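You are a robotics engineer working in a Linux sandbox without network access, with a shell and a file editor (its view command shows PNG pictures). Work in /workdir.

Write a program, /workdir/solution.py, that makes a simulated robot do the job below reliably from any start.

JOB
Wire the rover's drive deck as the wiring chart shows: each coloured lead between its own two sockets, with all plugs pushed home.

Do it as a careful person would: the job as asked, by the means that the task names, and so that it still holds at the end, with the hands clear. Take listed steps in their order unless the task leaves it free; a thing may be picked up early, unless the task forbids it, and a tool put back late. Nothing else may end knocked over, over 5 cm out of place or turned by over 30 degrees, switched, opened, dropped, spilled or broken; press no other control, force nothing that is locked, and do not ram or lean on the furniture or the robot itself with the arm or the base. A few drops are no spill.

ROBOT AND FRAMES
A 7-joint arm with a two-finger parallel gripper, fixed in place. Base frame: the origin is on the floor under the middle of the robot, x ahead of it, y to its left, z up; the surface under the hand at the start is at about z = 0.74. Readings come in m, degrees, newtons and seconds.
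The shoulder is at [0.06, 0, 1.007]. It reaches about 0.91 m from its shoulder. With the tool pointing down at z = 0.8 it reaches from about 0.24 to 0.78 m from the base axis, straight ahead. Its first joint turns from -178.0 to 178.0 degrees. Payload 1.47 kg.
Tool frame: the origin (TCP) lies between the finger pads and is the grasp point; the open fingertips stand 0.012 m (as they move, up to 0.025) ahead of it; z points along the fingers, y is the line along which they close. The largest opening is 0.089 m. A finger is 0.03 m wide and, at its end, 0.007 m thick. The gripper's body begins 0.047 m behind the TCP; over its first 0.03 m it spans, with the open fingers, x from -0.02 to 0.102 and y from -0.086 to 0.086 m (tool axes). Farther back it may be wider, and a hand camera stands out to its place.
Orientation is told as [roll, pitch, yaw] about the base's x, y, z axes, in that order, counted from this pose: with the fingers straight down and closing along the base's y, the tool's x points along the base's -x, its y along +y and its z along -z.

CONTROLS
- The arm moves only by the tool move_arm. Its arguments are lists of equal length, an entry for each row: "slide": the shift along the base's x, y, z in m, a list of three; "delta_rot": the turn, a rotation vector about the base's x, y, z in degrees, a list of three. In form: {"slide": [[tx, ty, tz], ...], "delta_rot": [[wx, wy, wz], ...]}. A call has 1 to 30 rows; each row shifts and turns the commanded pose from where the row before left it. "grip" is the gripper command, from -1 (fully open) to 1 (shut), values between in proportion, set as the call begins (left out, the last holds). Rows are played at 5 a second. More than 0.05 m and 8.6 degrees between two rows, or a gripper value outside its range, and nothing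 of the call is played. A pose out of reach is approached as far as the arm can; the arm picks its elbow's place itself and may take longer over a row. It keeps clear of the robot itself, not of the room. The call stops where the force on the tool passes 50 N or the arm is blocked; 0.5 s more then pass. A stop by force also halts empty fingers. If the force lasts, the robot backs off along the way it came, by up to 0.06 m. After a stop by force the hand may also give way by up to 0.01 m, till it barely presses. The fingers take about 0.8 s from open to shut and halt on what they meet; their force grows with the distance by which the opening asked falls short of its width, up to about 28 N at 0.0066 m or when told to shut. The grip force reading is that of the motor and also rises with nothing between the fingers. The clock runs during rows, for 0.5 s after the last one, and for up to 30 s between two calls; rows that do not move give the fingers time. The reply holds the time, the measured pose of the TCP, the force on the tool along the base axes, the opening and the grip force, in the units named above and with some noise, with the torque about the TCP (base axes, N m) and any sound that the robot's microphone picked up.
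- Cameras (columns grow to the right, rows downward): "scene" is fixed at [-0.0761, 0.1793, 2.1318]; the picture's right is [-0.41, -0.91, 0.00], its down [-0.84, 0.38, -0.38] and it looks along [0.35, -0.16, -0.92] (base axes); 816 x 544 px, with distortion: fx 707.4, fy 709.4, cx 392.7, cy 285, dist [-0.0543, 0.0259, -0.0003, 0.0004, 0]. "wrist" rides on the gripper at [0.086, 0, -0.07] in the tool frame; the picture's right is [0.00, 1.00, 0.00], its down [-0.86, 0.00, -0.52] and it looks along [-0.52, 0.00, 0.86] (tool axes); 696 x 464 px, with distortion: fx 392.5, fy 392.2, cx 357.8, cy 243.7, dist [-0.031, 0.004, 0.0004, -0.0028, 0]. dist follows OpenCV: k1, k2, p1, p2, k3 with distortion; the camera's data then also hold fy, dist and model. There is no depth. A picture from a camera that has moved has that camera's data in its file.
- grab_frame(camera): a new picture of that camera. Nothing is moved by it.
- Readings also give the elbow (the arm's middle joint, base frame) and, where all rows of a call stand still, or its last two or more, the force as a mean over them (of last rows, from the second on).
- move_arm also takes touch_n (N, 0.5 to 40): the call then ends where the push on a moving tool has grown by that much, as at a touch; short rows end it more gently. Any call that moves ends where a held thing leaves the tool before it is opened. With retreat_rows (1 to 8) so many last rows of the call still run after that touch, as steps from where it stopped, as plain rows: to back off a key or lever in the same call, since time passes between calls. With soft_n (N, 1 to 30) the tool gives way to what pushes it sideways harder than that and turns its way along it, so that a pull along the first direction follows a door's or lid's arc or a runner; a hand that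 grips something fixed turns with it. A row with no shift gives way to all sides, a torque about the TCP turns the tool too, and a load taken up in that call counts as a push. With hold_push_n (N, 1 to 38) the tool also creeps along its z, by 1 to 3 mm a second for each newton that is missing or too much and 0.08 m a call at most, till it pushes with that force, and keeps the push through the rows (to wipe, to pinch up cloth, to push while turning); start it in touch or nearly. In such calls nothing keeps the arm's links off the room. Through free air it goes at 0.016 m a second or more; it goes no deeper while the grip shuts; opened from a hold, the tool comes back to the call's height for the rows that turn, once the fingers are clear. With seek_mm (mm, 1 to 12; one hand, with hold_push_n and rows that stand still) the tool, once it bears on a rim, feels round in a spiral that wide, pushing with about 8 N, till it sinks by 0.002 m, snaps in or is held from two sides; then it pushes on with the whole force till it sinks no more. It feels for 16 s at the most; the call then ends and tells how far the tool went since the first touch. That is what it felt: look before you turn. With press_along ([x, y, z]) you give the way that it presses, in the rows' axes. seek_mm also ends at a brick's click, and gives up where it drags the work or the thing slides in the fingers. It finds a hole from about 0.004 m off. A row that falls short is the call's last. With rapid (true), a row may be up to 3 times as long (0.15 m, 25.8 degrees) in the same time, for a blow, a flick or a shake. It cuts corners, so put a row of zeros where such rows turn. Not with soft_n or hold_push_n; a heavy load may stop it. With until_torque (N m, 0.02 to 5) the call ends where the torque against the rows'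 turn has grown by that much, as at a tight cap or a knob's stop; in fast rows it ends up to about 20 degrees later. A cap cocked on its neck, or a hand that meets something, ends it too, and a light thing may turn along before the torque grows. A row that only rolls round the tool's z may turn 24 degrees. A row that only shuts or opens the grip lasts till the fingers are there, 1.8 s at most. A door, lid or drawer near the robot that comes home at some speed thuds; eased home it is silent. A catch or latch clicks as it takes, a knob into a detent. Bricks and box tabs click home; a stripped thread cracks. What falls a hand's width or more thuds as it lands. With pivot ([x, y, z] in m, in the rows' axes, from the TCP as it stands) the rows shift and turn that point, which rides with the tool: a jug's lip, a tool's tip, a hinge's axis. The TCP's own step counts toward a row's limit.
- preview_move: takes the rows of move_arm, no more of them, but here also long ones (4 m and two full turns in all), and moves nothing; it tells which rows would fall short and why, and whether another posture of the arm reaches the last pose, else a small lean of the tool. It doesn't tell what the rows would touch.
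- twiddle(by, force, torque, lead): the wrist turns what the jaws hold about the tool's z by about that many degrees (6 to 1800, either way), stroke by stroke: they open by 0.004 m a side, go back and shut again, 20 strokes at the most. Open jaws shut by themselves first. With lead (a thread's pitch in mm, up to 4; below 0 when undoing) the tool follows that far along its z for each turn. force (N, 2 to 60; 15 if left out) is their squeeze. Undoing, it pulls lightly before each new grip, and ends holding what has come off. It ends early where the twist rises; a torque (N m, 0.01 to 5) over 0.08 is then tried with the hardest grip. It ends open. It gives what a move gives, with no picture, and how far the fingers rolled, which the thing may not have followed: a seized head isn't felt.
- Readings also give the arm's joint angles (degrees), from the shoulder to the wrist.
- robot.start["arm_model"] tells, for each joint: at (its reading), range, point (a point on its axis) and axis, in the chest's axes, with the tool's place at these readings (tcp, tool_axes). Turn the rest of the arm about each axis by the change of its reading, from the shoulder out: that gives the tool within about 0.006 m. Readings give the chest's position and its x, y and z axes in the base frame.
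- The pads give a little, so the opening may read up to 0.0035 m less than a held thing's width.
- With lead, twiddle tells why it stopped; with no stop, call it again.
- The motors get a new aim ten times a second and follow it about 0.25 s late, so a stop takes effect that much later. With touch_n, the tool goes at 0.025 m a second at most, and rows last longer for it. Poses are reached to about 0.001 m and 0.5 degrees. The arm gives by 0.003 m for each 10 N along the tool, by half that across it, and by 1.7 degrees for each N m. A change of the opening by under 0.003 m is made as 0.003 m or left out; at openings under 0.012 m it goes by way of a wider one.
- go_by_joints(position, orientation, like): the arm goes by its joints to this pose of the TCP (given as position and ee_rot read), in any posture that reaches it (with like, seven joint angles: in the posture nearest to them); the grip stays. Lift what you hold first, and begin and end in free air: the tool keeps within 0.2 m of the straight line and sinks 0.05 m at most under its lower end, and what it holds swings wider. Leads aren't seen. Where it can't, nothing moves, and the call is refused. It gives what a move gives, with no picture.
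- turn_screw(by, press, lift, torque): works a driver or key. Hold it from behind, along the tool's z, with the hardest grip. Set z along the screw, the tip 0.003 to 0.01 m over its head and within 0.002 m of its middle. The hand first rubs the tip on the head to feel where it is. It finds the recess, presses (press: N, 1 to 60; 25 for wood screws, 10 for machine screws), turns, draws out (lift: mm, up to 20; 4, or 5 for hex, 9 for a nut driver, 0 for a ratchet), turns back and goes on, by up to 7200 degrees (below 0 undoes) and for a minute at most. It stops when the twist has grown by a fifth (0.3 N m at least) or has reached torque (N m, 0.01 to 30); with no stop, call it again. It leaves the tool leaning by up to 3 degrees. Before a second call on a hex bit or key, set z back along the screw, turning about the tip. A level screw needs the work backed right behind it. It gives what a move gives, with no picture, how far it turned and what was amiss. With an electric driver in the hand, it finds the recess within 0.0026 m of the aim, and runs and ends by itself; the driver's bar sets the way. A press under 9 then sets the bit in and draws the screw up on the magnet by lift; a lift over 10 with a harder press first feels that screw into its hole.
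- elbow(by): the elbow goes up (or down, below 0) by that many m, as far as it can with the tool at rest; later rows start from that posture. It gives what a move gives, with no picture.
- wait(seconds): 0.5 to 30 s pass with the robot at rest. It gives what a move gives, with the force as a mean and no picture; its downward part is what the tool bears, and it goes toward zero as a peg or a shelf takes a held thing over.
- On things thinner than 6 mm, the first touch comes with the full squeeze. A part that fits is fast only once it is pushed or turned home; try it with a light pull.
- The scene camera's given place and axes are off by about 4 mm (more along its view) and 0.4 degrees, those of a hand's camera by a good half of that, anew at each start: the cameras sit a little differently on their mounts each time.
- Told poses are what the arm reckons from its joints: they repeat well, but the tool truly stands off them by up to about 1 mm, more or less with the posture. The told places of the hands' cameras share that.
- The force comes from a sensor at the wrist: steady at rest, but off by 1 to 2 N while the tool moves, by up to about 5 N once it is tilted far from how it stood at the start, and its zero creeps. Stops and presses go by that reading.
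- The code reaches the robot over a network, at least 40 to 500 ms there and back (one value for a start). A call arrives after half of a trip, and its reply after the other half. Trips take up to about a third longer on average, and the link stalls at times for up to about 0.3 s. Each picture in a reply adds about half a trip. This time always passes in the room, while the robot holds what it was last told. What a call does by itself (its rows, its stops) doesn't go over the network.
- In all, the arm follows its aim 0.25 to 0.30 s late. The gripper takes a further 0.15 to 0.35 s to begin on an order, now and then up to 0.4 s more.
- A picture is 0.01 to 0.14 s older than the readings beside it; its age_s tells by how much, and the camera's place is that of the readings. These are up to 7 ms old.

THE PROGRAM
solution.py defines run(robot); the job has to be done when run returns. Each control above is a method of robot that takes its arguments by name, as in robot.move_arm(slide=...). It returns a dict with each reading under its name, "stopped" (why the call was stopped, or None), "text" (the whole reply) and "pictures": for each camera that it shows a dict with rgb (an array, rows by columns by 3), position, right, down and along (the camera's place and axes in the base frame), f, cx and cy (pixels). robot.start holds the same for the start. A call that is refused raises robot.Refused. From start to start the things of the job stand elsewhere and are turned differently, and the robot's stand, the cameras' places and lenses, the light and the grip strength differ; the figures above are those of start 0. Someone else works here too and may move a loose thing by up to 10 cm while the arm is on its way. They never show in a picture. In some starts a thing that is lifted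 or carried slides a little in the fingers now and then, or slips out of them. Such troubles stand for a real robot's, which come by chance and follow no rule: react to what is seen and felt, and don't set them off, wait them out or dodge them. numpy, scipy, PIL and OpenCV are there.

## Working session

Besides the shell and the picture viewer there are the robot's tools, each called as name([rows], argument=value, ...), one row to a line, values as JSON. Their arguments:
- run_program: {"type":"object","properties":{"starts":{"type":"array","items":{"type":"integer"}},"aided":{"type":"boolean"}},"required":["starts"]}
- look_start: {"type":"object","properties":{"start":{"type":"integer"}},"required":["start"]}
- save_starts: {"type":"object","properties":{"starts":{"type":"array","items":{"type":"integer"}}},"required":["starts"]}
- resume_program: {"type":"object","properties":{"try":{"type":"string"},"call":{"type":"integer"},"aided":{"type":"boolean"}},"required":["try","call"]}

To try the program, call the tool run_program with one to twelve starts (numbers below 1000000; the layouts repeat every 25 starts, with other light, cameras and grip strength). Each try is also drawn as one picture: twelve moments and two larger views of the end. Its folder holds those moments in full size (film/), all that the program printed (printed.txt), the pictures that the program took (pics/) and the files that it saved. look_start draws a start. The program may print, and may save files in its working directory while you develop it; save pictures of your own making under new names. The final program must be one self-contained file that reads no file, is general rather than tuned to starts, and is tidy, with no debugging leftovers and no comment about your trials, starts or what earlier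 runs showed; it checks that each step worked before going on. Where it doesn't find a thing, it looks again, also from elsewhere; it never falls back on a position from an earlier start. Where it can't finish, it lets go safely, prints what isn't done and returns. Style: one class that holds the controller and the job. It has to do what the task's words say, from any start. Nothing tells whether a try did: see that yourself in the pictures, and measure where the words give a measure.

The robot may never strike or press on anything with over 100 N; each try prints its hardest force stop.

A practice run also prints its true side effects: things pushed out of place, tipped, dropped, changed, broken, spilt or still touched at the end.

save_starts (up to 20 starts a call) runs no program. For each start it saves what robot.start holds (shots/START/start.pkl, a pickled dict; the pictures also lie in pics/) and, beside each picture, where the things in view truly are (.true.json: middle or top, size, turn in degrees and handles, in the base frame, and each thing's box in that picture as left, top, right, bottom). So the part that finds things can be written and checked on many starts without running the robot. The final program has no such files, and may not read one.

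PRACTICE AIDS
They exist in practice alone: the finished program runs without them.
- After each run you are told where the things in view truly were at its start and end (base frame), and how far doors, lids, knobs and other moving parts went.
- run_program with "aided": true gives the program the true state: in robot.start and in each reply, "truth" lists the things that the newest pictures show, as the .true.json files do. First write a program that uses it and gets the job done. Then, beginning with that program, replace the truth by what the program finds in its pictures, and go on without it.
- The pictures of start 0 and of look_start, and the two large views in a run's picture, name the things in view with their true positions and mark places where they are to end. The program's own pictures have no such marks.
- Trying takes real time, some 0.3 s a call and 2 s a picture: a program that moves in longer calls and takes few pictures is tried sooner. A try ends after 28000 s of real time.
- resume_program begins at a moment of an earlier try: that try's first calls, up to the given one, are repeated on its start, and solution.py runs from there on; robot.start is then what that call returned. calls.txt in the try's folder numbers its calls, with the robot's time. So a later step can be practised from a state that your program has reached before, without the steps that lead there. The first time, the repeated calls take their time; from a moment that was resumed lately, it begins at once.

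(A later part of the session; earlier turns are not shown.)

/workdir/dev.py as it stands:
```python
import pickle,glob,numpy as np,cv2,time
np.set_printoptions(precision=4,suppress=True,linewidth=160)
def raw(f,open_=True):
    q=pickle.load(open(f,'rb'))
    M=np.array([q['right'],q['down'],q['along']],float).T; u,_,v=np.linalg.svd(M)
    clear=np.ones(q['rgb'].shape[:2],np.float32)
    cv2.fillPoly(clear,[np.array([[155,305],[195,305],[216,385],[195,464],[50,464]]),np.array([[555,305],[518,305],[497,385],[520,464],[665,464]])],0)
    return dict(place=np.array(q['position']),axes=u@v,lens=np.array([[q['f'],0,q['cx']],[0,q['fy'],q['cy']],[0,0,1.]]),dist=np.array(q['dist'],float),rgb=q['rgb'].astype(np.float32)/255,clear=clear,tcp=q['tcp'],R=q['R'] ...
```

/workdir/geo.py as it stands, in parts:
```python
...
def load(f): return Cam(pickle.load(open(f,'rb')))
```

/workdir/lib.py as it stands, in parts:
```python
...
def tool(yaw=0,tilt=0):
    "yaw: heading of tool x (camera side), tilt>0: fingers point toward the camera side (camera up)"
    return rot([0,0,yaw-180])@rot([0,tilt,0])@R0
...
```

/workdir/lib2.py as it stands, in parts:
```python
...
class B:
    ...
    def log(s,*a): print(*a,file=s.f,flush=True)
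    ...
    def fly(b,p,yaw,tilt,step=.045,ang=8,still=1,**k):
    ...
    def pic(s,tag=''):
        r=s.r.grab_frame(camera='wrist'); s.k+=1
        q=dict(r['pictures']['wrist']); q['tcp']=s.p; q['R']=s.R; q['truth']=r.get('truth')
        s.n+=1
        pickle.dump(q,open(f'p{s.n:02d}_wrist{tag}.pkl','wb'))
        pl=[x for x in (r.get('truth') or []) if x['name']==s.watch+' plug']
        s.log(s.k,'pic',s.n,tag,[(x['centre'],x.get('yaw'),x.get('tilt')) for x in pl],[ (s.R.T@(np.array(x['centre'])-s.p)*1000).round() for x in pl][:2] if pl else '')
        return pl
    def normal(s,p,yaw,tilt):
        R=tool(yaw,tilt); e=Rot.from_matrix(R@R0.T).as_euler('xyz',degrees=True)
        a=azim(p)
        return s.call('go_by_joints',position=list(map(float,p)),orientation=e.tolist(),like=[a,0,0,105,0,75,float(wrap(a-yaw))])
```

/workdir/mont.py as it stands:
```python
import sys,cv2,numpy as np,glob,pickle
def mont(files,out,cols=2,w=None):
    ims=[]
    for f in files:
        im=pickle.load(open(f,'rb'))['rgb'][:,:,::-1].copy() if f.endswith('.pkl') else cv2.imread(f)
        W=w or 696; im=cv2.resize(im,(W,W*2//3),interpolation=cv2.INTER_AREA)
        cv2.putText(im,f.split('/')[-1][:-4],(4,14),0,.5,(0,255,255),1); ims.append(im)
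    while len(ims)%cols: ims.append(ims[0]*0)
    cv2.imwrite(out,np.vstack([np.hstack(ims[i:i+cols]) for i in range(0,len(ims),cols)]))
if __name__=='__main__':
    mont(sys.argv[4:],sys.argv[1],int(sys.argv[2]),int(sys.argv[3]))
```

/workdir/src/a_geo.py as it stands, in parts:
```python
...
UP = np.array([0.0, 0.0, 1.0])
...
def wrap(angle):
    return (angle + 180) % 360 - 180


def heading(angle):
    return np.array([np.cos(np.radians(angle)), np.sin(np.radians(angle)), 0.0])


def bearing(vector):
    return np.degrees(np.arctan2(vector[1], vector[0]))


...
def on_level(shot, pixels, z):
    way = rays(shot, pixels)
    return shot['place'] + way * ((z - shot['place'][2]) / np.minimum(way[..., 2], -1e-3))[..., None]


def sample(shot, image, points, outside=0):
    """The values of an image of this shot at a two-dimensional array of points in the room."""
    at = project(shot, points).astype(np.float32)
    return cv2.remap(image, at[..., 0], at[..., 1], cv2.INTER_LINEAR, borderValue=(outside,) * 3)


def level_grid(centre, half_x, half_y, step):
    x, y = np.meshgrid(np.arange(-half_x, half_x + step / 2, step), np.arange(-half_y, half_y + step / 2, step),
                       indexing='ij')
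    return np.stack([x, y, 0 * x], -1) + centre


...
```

```bash
cd /workdir; cat > t_col.py <<'E'
from dev import *
exec(open('src/a_geo.py').read())
import json,collections
D=collections.defaultdict(list)
def add(s,st,truth,w):
    bal=s['rgb']/w
    for t in truth or []:
        if t['name'].endswith('plug') and abs(t['centre'][2]-.748)<.001:
            g=level_grid(np.array(t['centre'])+[0,0,.007],.004,.003,.001)
            if sample(s,s['clear'],g).min()<.99: continue
            c=np.median(sample(s,bal,g).reshape(-1,3),0); D[t['name'].split()[0]].append((st,*c,*(c*w)))
def white(shots):
    px=np.concatenate([s['rgb'][:300:4,::4].reshape(-1,3) for s in shots]); sat=np.ptp(px,axis=1)/px.max(1).clip(.01)
    return np.median(px[(sat<.2)&(px.max(1)>.2)],0)
for st in (2,4,7,9,11,12,15,18):
    sh=[raw(f) for f in sorted(glob.glob(f'runs/009_start{st}/p*.pkl'))]
    w=white([sh[2],sh[5]]); print(st,w,end=' | ')
    for s in sh: add(s,st,s['truth'],w)
print()
for st in range(25):
    S=pickle.load(open(f'shots/{st}/start.pkl','rb')); q=dict(S['pictures']['wrist'],tcp=0,R=0,truth=None); pickle.dump(q,open('/tmp/q.pkl','wb')); s=raw('/tmp/q.pkl')
    f=glob.glob(f'shots/{st}/pics/*wrist*.true.json'); T=json.load(open(f[0])); T=T if isinstance(T,list) else list(T.values())[-1]
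    w=white([s]); print(st,w.round(2),end=' ')
    try: add(s,st,T,w)
    except Exception as e: print(e,str(T)[:100]); break
print()
for k,v in D.items():
    v=np.array(v,np.float32); hsv=cv2.cvtColor(v[None,:,1:4],cv2.COLOR_RGB2HSV)[0]; h=wrap(hsv[:,0]-np.median(hsv[:,0]))+np.median(hsv[:,0])
    print(k,len(v),'h',np.percentile(h,[2,15,50,85,98]).round(0),'s',np.percentile(hsv[:,1],[2,15,50,85,98]).round(2),'v',np.percentile(hsv[:,2],[2,15,50,85,98]).round(2),'rawmax',np.percentile(v[:,4:].max(1),[50,98]).round(2))
E
python3 t_col.py
```

```text
2 [0.5255 0.5294 0.4745] | 4 [0.5451 0.5098 0.4706] | 7 [0.5608 0.5529 0.5059] | 9 [0.4588 0.4471 0.4078] | 11 [0.4667 0.451  0.4196] | 12 [0.5176 0.5059 0.4549] | 15 [0.5216 0.5059 0.4627] | 18 [0.4902 0.4745 0.4471] | 
0 [0.38 0.39 0.37] 1 [0.54 0.51 0.44] 2 [0.5  0.51 0.45] 3 [0.47 0.46 0.42] 4 [0.52 0.49 0.45] 5 [0.57 0.56 0.51] 6 [0.53 0.5  0.45] 7 [0.53 0.52 0.48] 8 [0.4  0.39 0.36] 9 [0.48 0.47 0.42] 10 [0.52 0.52 0.49] 11 [0.45 0.43 0.4 ] 12 [0.48 0.47 0.42] 13 [0.58 0.6  0.55] 14 [0.5  0.49 0.44] 15 [0.46 0.44 0.4 ] 16 [0.47 0.46 0.41] 17 [0.56 0.55 0.49] 18 [0.47 0.46 0.44] 19 [0.51 0.52 0.48] 20 [0.52 0.53 0.51] 21 [0.56 0.55 0.51] 22 [0.48 0.49 0.45] 23 [0.55 0.54 0.52] 24 [0.51 0.5  0.47] 
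red 63 h [2. 2. 2. 2. 3.] s [0.49 0.62 0.69 0.74 0.77] v [1.43 1.67 1.78 1.91 2.01] rawmax [0.91 1.  ]
yellow 36 h [44. 45. 48. 54. 60.] s [0.44 0.54 0.65 0.73 0.78] v [1.72 1.78 1.9  2.03 2.11] rawmax [0.99 1.  ]
blue 41 h [216. 217. 218. 219. 220.] s [0.39 0.48 0.54 0.61 0.63] v [1.22 1.37 1.49 1.56 1.65] rawmax [0.67 0.81]
white 72 h [ 27.  36. 212. 262. 379.] s [0.01 0.01 0.05 0.1  0.11] v [1.78 1.86 1.99 2.12 2.19] rawmax [1. 1.]
green 57 h [129. 130. 132. 133. 134.] s [0.4  0.44 0.49 0.53 0.56] v [1.06 1.2  1.33 1.47 1.51] rawmax [0.66 0.81]
orange 9 h [24. 25. 26. 30. 35.] s [0.61 0.63 0.68 0.71 0.78] v [1.65 1.72 1.86 1.92 2.02] rawmax [0.99 1.  ]
purple 2 h [274. 274. 274. 274. 274.] s [0.46 0.46 0.47 0.49 0.49] v [1.16 1.17 1.21 1.25 1.26] rawmax [0.57 0.59]
```

```bash
cd /workdir; python3 mont.py v/m.png 4 400 runs/004_start10/p*.pkl runs/009_start{2,7,9,18}/p01_wrist.pkl; ls runs/004_start10/*.pkl
```

```text
runs/004_start10/p01_wrist.pkl
runs/004_start10/p02_wrist.pkl
runs/004_start10/p03_scene.pkl
runs/004_start10/p04_wrist.pkl
runs/004_start10/p05_wrist.pkl
runs/004_start10/p06_wrist.pkl
runs/004_start10/p07_wrist.pkl
runs/004_start10/p08_wrist.pkl
runs/004_start10/p09_wrist.pkl
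runs/004_start10/p10_wrist.pkl
runs/004_start10/p11_wrist.pkl
runs/004_start10/p12_wrist.pkl
runs/004_start10/p13_scene.pkl
runs/004_start10/p14_wrist.pkl
runs/004_start10/p15_scene.pkl
runs/004_start10/p16_wrist.pkl
runs/004_start10/p17_scene.pkl
```

View /workdir/v/m.png

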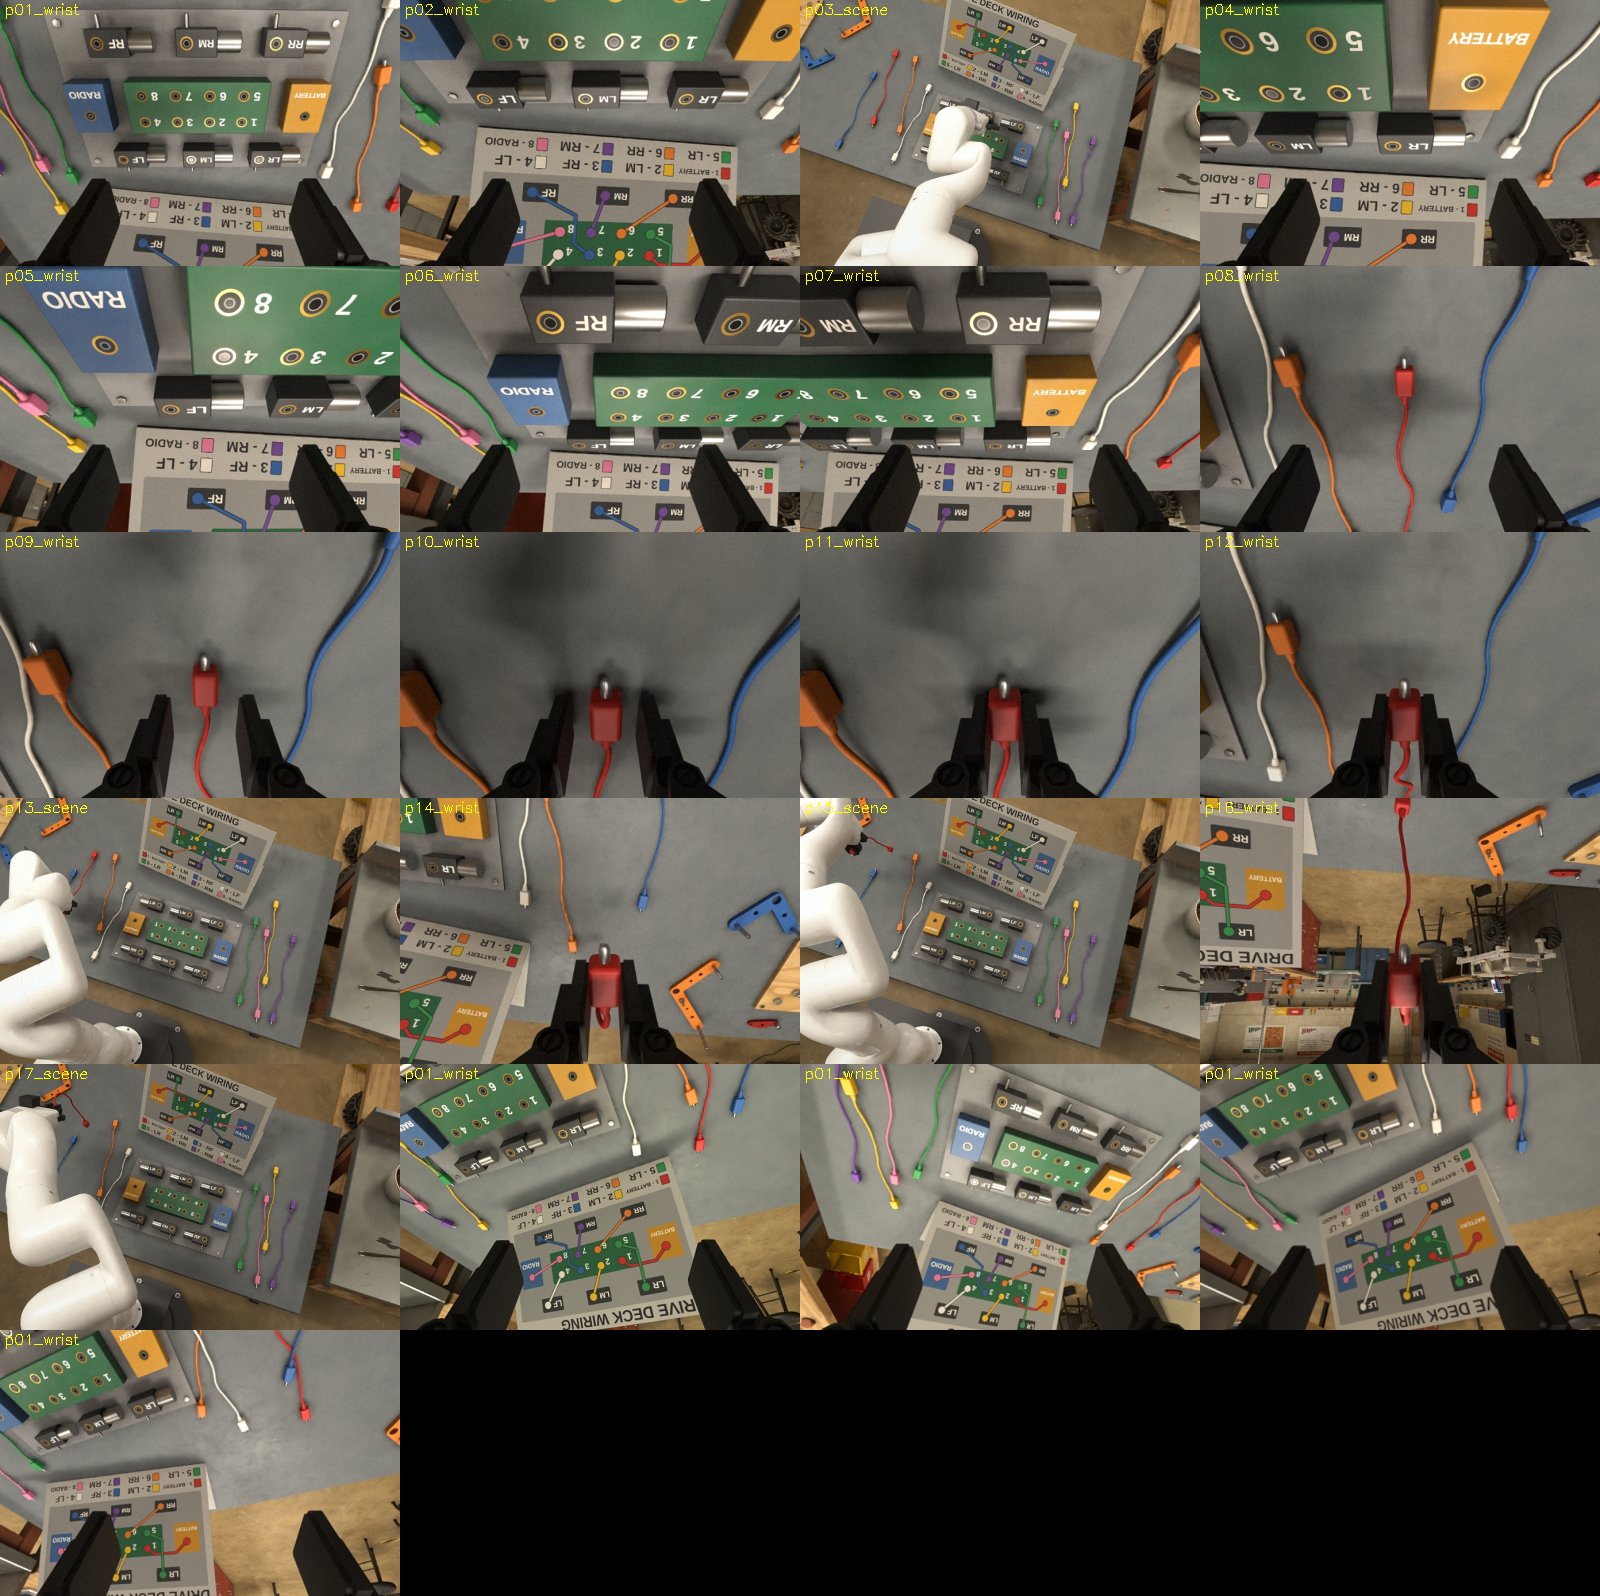

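```bash
cd /workdir; cat > solution.py <<'E'
import sys
sys.path.insert(0,'/workdir')
from lib2 import *
import dev
exec(open('/workdir/src/a_geo.py').read())
def view(b,target,dist,yaw,tilt,above=0):
    R=tool(yaw,tilt); c=np.array(target)-dist*(tool(yaw,tilt+above)@[-.517,0,.856]); b.fly(c-R@[.086,0,-.07],yaw,tilt); b.pic(); b.log(b.last['joint angles'])
def run(robot):
    b=B(robot,watch='none')
    b.normal([.42,-.04,1.08],0,28); b.pic()
    s=dev.raw('p01_wrist.pkl')
    g=level_grid(np.array([.46,-.05,.775]),.2,.3,.002)
    hsv=cv2.cvtColor(s['rgb'],cv2.COLOR_RGB2HSV); m=((abs(hsv[...,0]-130)<35)&(hsv[...,1]>.25)).astype(np.float32)
    sc=cv2.boxFilter(sample(s,m,g),-1,(99,39)); H=g[np.unravel_index(sc.argmax(),sc.shape)]; b.log('hub',H,sc.max())
    view(b,H+[.24,0,.09],.46,0,50,8)
    view(b,H,.30,50,40,6)
    view(b,H+[.04,.36,-.03],.52,90,18,11)
    view(b,H,.28,100,5,6)
    view(b,H,.28,-100,5,6)
    view(b,H+[.04,-.34,-.03],.52,-90,18,11)
    view(b,H,.30,-50,40,6)
E
```

```text
(no output)
```

run_program(starts=[0,5,19,13], aided=true)

```text
start 0: the program ran to its end; ended at 25 s after 16 calls; force stops 0; side effects: none; picture: runs/014_start0/film.png
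truly, at the start (base frame, m): red lead middle [0.419, 0.299, 0.744]; red plug middle [0.283, 0.282, 0.748], turned -83.0 degrees; red plug middle [0.555, 0.316, 0.748], turned -83.0 degrees; yellow lead middle [0.437, -0.398, 0.744]; yellow plug middle [0.573, -0.396, 0.748], turned -89.0 degrees; blue lead middle [0.362, 0.364, 0.744]; blue plug middle [0.225, 0.362, 0.748], turned -89.0 degrees; blue plug middle [0.499, 0.366, 0.748], turned -89.0 degrees; white lead middle [0.481, 0.17, 0.744]; white plug middle [0.346, 0.154, 0.748], turned -84.0 degrees; white plug middle [0.617, 0.186, 0.748], turned -83.0 degrees; green lead middle [0.375, -0.265, 0.744]; green plug middle [0.512, -0.266, 0.748], turned -87.0 degrees; orange lead middle [0.407, 0.23, 0.744]; orange plug middle [0.271, 0.216, 0.748], turned -84.0 degrees; orange plug middle [0.543, 0.245, 0.748], turned -84.0 degrees
truly, at the end (base frame, m): red lead middle [0.419, 0.299, 0.744]; red plug middle [0.283, 0.282, 0.748], turned -83.0 degrees; red plug middle [0.555, 0.316, 0.748], turned -83.0 degrees; yellow lead middle [0.437, -0.398, 0.744]; yellow plug middle [0.3, -0.401, 0.748], turned -89.0 degrees; yellow plug middle [0.573, -0.396, 0.748], turned -89.0 degrees; blue lead middle [0.362, 0.364, 0.744]; blue plug middle [0.225, 0.362, 0.748], turned -89.0 degrees; blue plug middle [0.499, 0.366, 0.748], turned -89.0 degrees; white lead middle [0.481, 0.17, 0.744]; white plug middle [0.346, 0.154, 0.748], turned -84.0 degrees; white plug middle [0.617, 0.186, 0.748], turned -83.0 degrees; green lead middle [0.375, -0.265, 0.744]; green plug middle [0.244, -0.236, 0.748], turned -110.0 degrees; green plug middle [0.512, -0.266, 0.748], turned -87.0 degrees; orange lead middle [0.407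, 0.23, 0.744]

start 5: the program ran to its end; ended at 25 s after 16 calls; force stops 0; side effects: none; picture: runs/014_start5/film.png
truly, at the start (base frame, m): red lead middle [0.478, 0.344, 0.744]; red plug middle [0.341, 0.35, 0.748], turned -93.0 degrees; red plug middle [0.614, 0.338, 0.748], turned -93.0 degrees; yellow lead middle [0.469, -0.349, 0.744]; yellow plug middle [0.332, -0.354, 0.748], turned -88.0 degrees; yellow plug middle [0.605, -0.345, 0.748], turned -88.0 degrees; blue lead middle [0.49, 0.455, 0.744]; blue plug middle [0.355, 0.435, 0.748], turned -82.0 degrees; blue plug middle [0.626, 0.474, 0.748], turned -82.0 degrees; white lead middle [0.503, 0.22, 0.744]; white plug middle [0.367, 0.209, 0.748], turned -85.0 degrees; white plug middle [0.639, 0.232, 0.748], turned -85.0 degrees; green lead middle [0.562, -0.25, 0.744]; green plug middle [0.43, -0.212, 0.748], turned -106.0 degrees; green plug middle [0.694, -0.287, 0.748], turned -103.0 degrees; orange lead middle [0.568, 0.248, 0.744]
truly, at the end (base frame, m): red lead middle [0.478, 0.344, 0.744]; red plug middle [0.341, 0.35, 0.748], turned -93.0 degrees; red plug middle [0.614, 0.338, 0.748], turned -93.0 degrees; yellow lead middle [0.469, -0.349, 0.744]; yellow plug middle [0.332, -0.354, 0.748], turned -88.0 degrees; yellow plug middle [0.605, -0.345, 0.748], turned -88.0 degrees; blue lead middle [0.49, 0.455, 0.744]; blue plug middle [0.355, 0.435, 0.748], turned -82.0 degrees; blue plug middle [0.626, 0.474, 0.748], turned -82.0 degrees; white lead middle [0.503, 0.22, 0.744]; white plug middle [0.367, 0.209, 0.748], turned -85.0 degrees; white plug middle [0.639, 0.232, 0.748], turned -85.0 degrees; green lead middle [0.562, -0.25, 0.744]; green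 plug middle [0.43, -0.212, 0.748], turned -106.0 degrees; green plug middle [0.694, -0.287, 0.748], turned -103.0 degrees; orange lead middle [0.568, 0.248, 0.744]

start 19: the program ran to its end; ended at 28 s after 16 calls; force stops 0; side effects: none; picture: runs/014_start19/film.png
truly, at the start (base frame, m): red lead middle [0.549, 0.349, 0.744]; red plug middle [0.413, 0.354, 0.748], turned -92.0 degrees; red plug middle [0.686, 0.344, 0.748], turned -92.0 degrees; yellow lead middle [0.569, -0.385, 0.744]; yellow plug middle [0.438, -0.348, 0.748], turned -106.0 degrees; yellow plug middle [0.701, -0.422, 0.748], turned -106.0 degrees; blue lead middle [0.551, 0.422, 0.744]; blue plug middle [0.417, 0.397, 0.748], turned -79.0 degrees; blue plug middle [0.685, 0.447, 0.748], turned -79.0 degrees; white lead middle [0.515, 0.256, 0.744]; white plug middle [0.378, 0.258, 0.748], turned -91.0 degrees; white plug middle [0.651, 0.255, 0.748], turned -91.0 degrees; green lead middle [0.461, -0.209, 0.744]; green plug middle [0.326, -0.191, 0.748], turned -98.0 degrees; green plug middle [0.597, -0.227, 0.748], turned -98.0 degrees; orange lead middle [0.481, 0.301, 0.744]
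truly, at the end (base frame, m): red lead middle [0.549, 0.349, 0.744]; red plug middle [0.686, 0.344, 0.748], turned -92.0 degrees; yellow lead middle [0.569, -0.385, 0.744]; yellow plug middle [0.438, -0.348, 0.748], turned -106.0 degrees; yellow plug middle [0.701, -0.422, 0.748], turned -106.0 degrees; blue lead middle [0.551, 0.422, 0.744]; blue plug middle [0.417, 0.397, 0.748], turned -79.0 degrees; blue plug middle [0.685, 0.447, 0.748], turned -79.0 degrees; white lead middle [0.515, 0.256, 0.744]; white plug middle [0.651, 0.255, 0.748], turned -91.0 degrees; green lead middle [0.461, -0.209, 0.744]; green plug middle [0.326, -0.191, 0.748], turned -98.0 degrees; green plug middle [0.597, -0.227, 0.748], turned -98.0 degrees; orange lead middle [0.481, 0.301, 0.744]; orange plug middle [0.617, 0.31, 0.748], turned -86.0 degrees; purple lead middle [0.47, -0.385, 0.744]

start 13: the program ran to its end; ended at 25 s after 16 calls; force stops 0; side effects: none; picture: runs/014_start13/film.png
truly, at the start (base frame, m): red lead middle [0.538, 0.351, 0.744]; red plug middle [0.402, 0.36, 0.748], turned -94.0 degrees; red plug middle [0.675, 0.341, 0.748], turned -94.0 degrees; yellow lead middle [0.584, -0.343, 0.744]; yellow plug middle [0.447, -0.335, 0.748], turned -94.0 degrees; yellow plug middle [0.72, -0.352, 0.748], turned -94.0 degrees; blue lead middle [0.527, 0.413, 0.744]; blue plug middle [0.39, 0.412, 0.748], turned -90.0 degrees; blue plug middle [0.664, 0.413, 0.748], turned -90.0 degrees; white lead middle [0.482, 0.228, 0.744]; white plug middle [0.345, 0.23, 0.748], turned -91.0 degrees; white plug middle [0.619, 0.226, 0.748], turned -91.0 degrees; green lead middle [0.483, -0.21, 0.744]; green plug middle [0.348, -0.187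, 0.748], turned -101.0 degrees; green plug middle [0.618, -0.232, 0.748], turned -100.0 degrees; orange lead middle [0.5, 0.282, 0.744]
truly, at the end (base frame, m): red lead middle [0.538, 0.351, 0.744]; red plug middle [0.675, 0.341, 0.748], turned -94.0 degrees; yellow lead middle [0.584, -0.343, 0.744]; yellow plug middle [0.447, -0.335, 0.748], turned -94.0 degrees; yellow plug middle [0.72, -0.352, 0.748], turned -94.0 degrees; blue lead middle [0.527, 0.413, 0.744]; blue plug middle [0.664, 0.413, 0.748], turned -90.0 degrees; white lead middle [0.482, 0.228, 0.744]; white plug middle [0.345, 0.23, 0.748], turned -91.0 degrees; white plug middle [0.619, 0.226, 0.748], turned -91.0 degrees; green lead middle [0.483, -0.21, 0.744]; green plug middle [0.348, -0.187, 0.748], turned -101.0 degrees; green plug middle [0.618, -0.232, 0.748], turned -100.0 degrees; orange lead middle [0.5, 0.282, 0.744]; orange plug middle [0.363, 0.278, 0.748], turned -88.0 degrees; orange plug middle [0.637, 0.285, 0.748], turned -88.0 degrees
```

```bash
cd /workdir; grep -h -v pic runs/014_start19/log.txt | cut -c1-110; grep hub runs/014*/log.txt; python3 mont.py v/m.png 4 420 runs/014_start19/p*.pkl runs/014_start{0,5,13}/p0[2]_wrist.pkl runs/014_start{0,5}/p0[47]_wrist.pkl runs/014_start13/p07_wrist.pkl
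```

```text
1 go_b t3/4s [0.4195, -0.0399, 1.0804] [ 0.2 27.9] [-0.2, -0.3, 0.0] 0.0888 0.1  
hub [0.492 0.002 0.775] 0.78586674
3 move t5/2s [0.523, 0.0025, 1.1643] [-0.3 50.2] [0.1, -0.2, 0.2] 0.0888 0.2  
[-4.9, -35.4, 4.7, 140.0, 5.4, 25.1, -3.4]
5 move t8/3s [0.4286, -0.0729, 0.9563] [50.1 39.9] [0.0, -0.3, 0.5] 0.0888 0.1  
[27.9, -40.4, -54.6, 151.4, 9.0, 41.9, -79.0]
7 move t12/4s [0.5318, 0.3205, 1.1718] [89.8 18. ] [-0.2, -0.3, 0.4] 0.0888 0.0  
[50.0, 16.2, -29.7, 68.1, 24.5, 90.3, -66.3]
9 move t15/3s [0.4894, 0.0179, 0.9601] [99.9  5.1] [0.0, 0.0, 0.2] 0.0888 0.0  
[44.5, -8.4, -42.7, 124.8, -0.8, 62.4, -97.3]
11 move t21/7s [0.49, -0.0148, 0.96] [-100.1    5.1] [-0.2, -0.1, 0.0] 0.0888 0.0  
[18.0, -6.5, -17.0, 124.9, -7.8, 62.5, 104.9]
13 move t24/3s [0.5323, -0.2971, 1.1714] [-90.1  17.8] [0.1, 0.1, 0.0] 0.0888 0.0  
[3.7, 14.6, -36.5, 71.6, -6.5, 87.2, 58.7]
15 move t28/4s [0.4292, 0.0774, 0.9563] [-49.9  40. ] [0.2, 0.2, 0.0] 0.0888 0.1  
[29.4, -21.8, 1.9, 147.5, -47.7, 57.8, 108.9]
runs/014_start0/log.txt:hub [ 0.396 -0.052  0.775] 0.6702583
runs/014_start13/log.txt:hub [ 0.494 -0.004  0.775] 0.770613
runs/014_start19/log.txt:hub [0.492 0.002 0.775] 0.78586674
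runs/014_start5/log.txt:hub [0.498 0.002 0.775] 0.7886199
```

View /workdir/v/m.png

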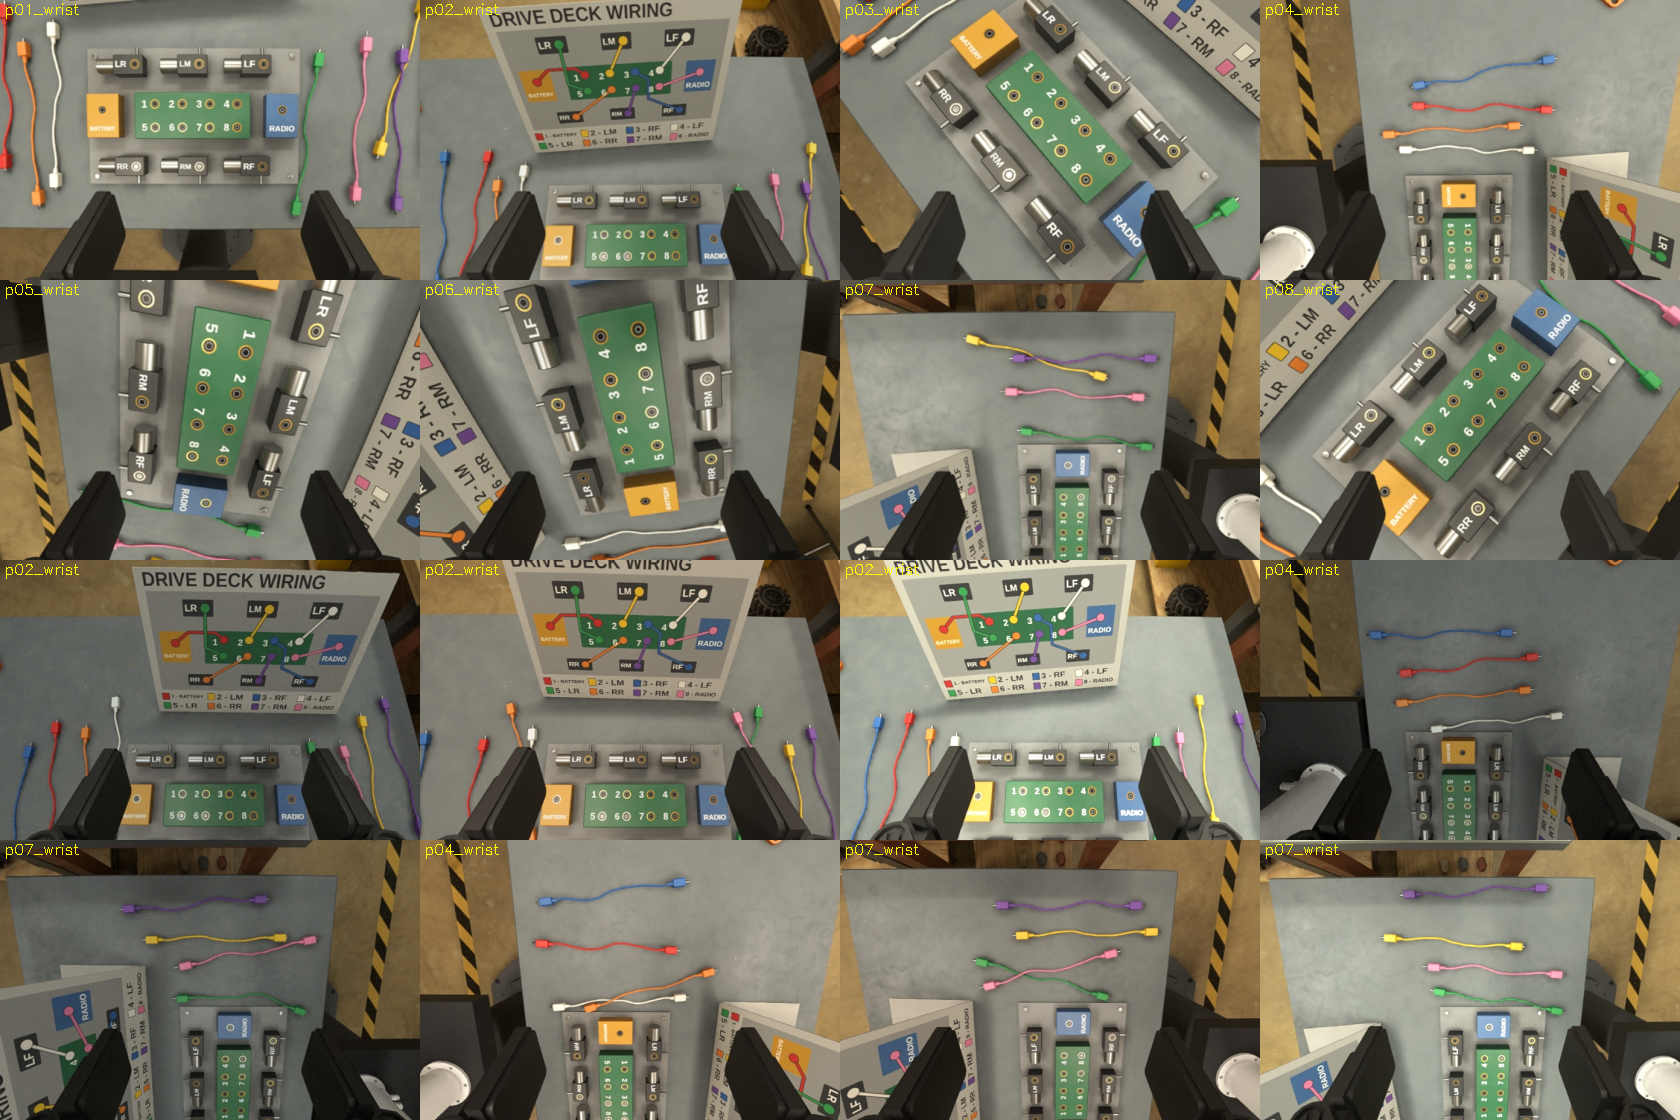

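```bash
cd /workdir; cat > t_chart0.py <<'E'
from dev import *
exec(open('src/a_geo.py').read())
sh=[raw(f) for f in sorted(glob.glob('runs/014_start0/p*.pkl'))]
s=sh[1]; k=696/420
A,B_=on_level(s,np.array([[155,151],[365,153]])*k,.742); print(A,B_,np.linalg.norm(A-B_))
def grid(p,step=.001):
    x,y,yaw,lean=p; f=heading(yaw); r=-heading(yaw+90); up=f*np.sin(np.radians(lean))+UP*np.cos(np.radians(lean))
    v,u=np.meshgrid(np.arange(.33,-.02,-step),np.arange(-.22,.22,step),indexing='ij')
    return np.array([x,y,.74])+u[...,None]*r+v[...,None]*up
def cost(p):
    g=grid(p,.002)[30:160,25:-25]; a=cv2.GaussianBlur(sample(s,s['rgb'],g),(0,0),1.); t=0
    for o in (sh[3],sh[6],sh[2],sh[7],sh[0]):
        m=cv2.erode(sample(o,o['clear'],g),np.ones((9,9)))>.99
        if m.sum()<500: continue
        b=cv2.GaussianBlur(sample(o,o['rgb'],g),(0,0),1.); t-=np.corrcoef(a[m].ravel(),b[m].ravel())[0,1]
    return t
c=(A+B_)/2; p=np.array([c[0],c[1],bearing(A-B_)-90,30])
sc=np.array([.003,0,1,2])
f=minimize(lambda z:cost(p+z*sc),np.zeros(4),method='Powell'); p=p+f.x*sc; print(p,f.fun)
im=sample(s,s['rgb'],grid(p,.0004))[...,::-1]*330
for i in range(0,45,2):
    cv2.line(im,(i*25,0),(i*25,8),(0,0,255)); cv2.putText(im,str(i*10-220),(i*25,20),0,.4,(0,0,255))
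for i in range(0,35,2):
    cv2.line(im,(0,i*25),(8,i*25),(0,0,255)); cv2.putText(im,str(330-i*10),(10,i*25+4),0,.4,(0,0,255))
cv2.imwrite('v/m.png',im)
E
python3 t_chart0.py
```

```text
[0.5985 0.09   0.742 ] [ 0.5967 -0.4117  0.742 ] 0.5017184677436874
[ 0.5948 -0.1609 -1.0225 29.9733] -4.736322277002641[ WARN:0@1.585] global loadsave.cpp:1063 imwrite_ Unsupported depth image for selected encoder is fallbacked to CV_8U.
```

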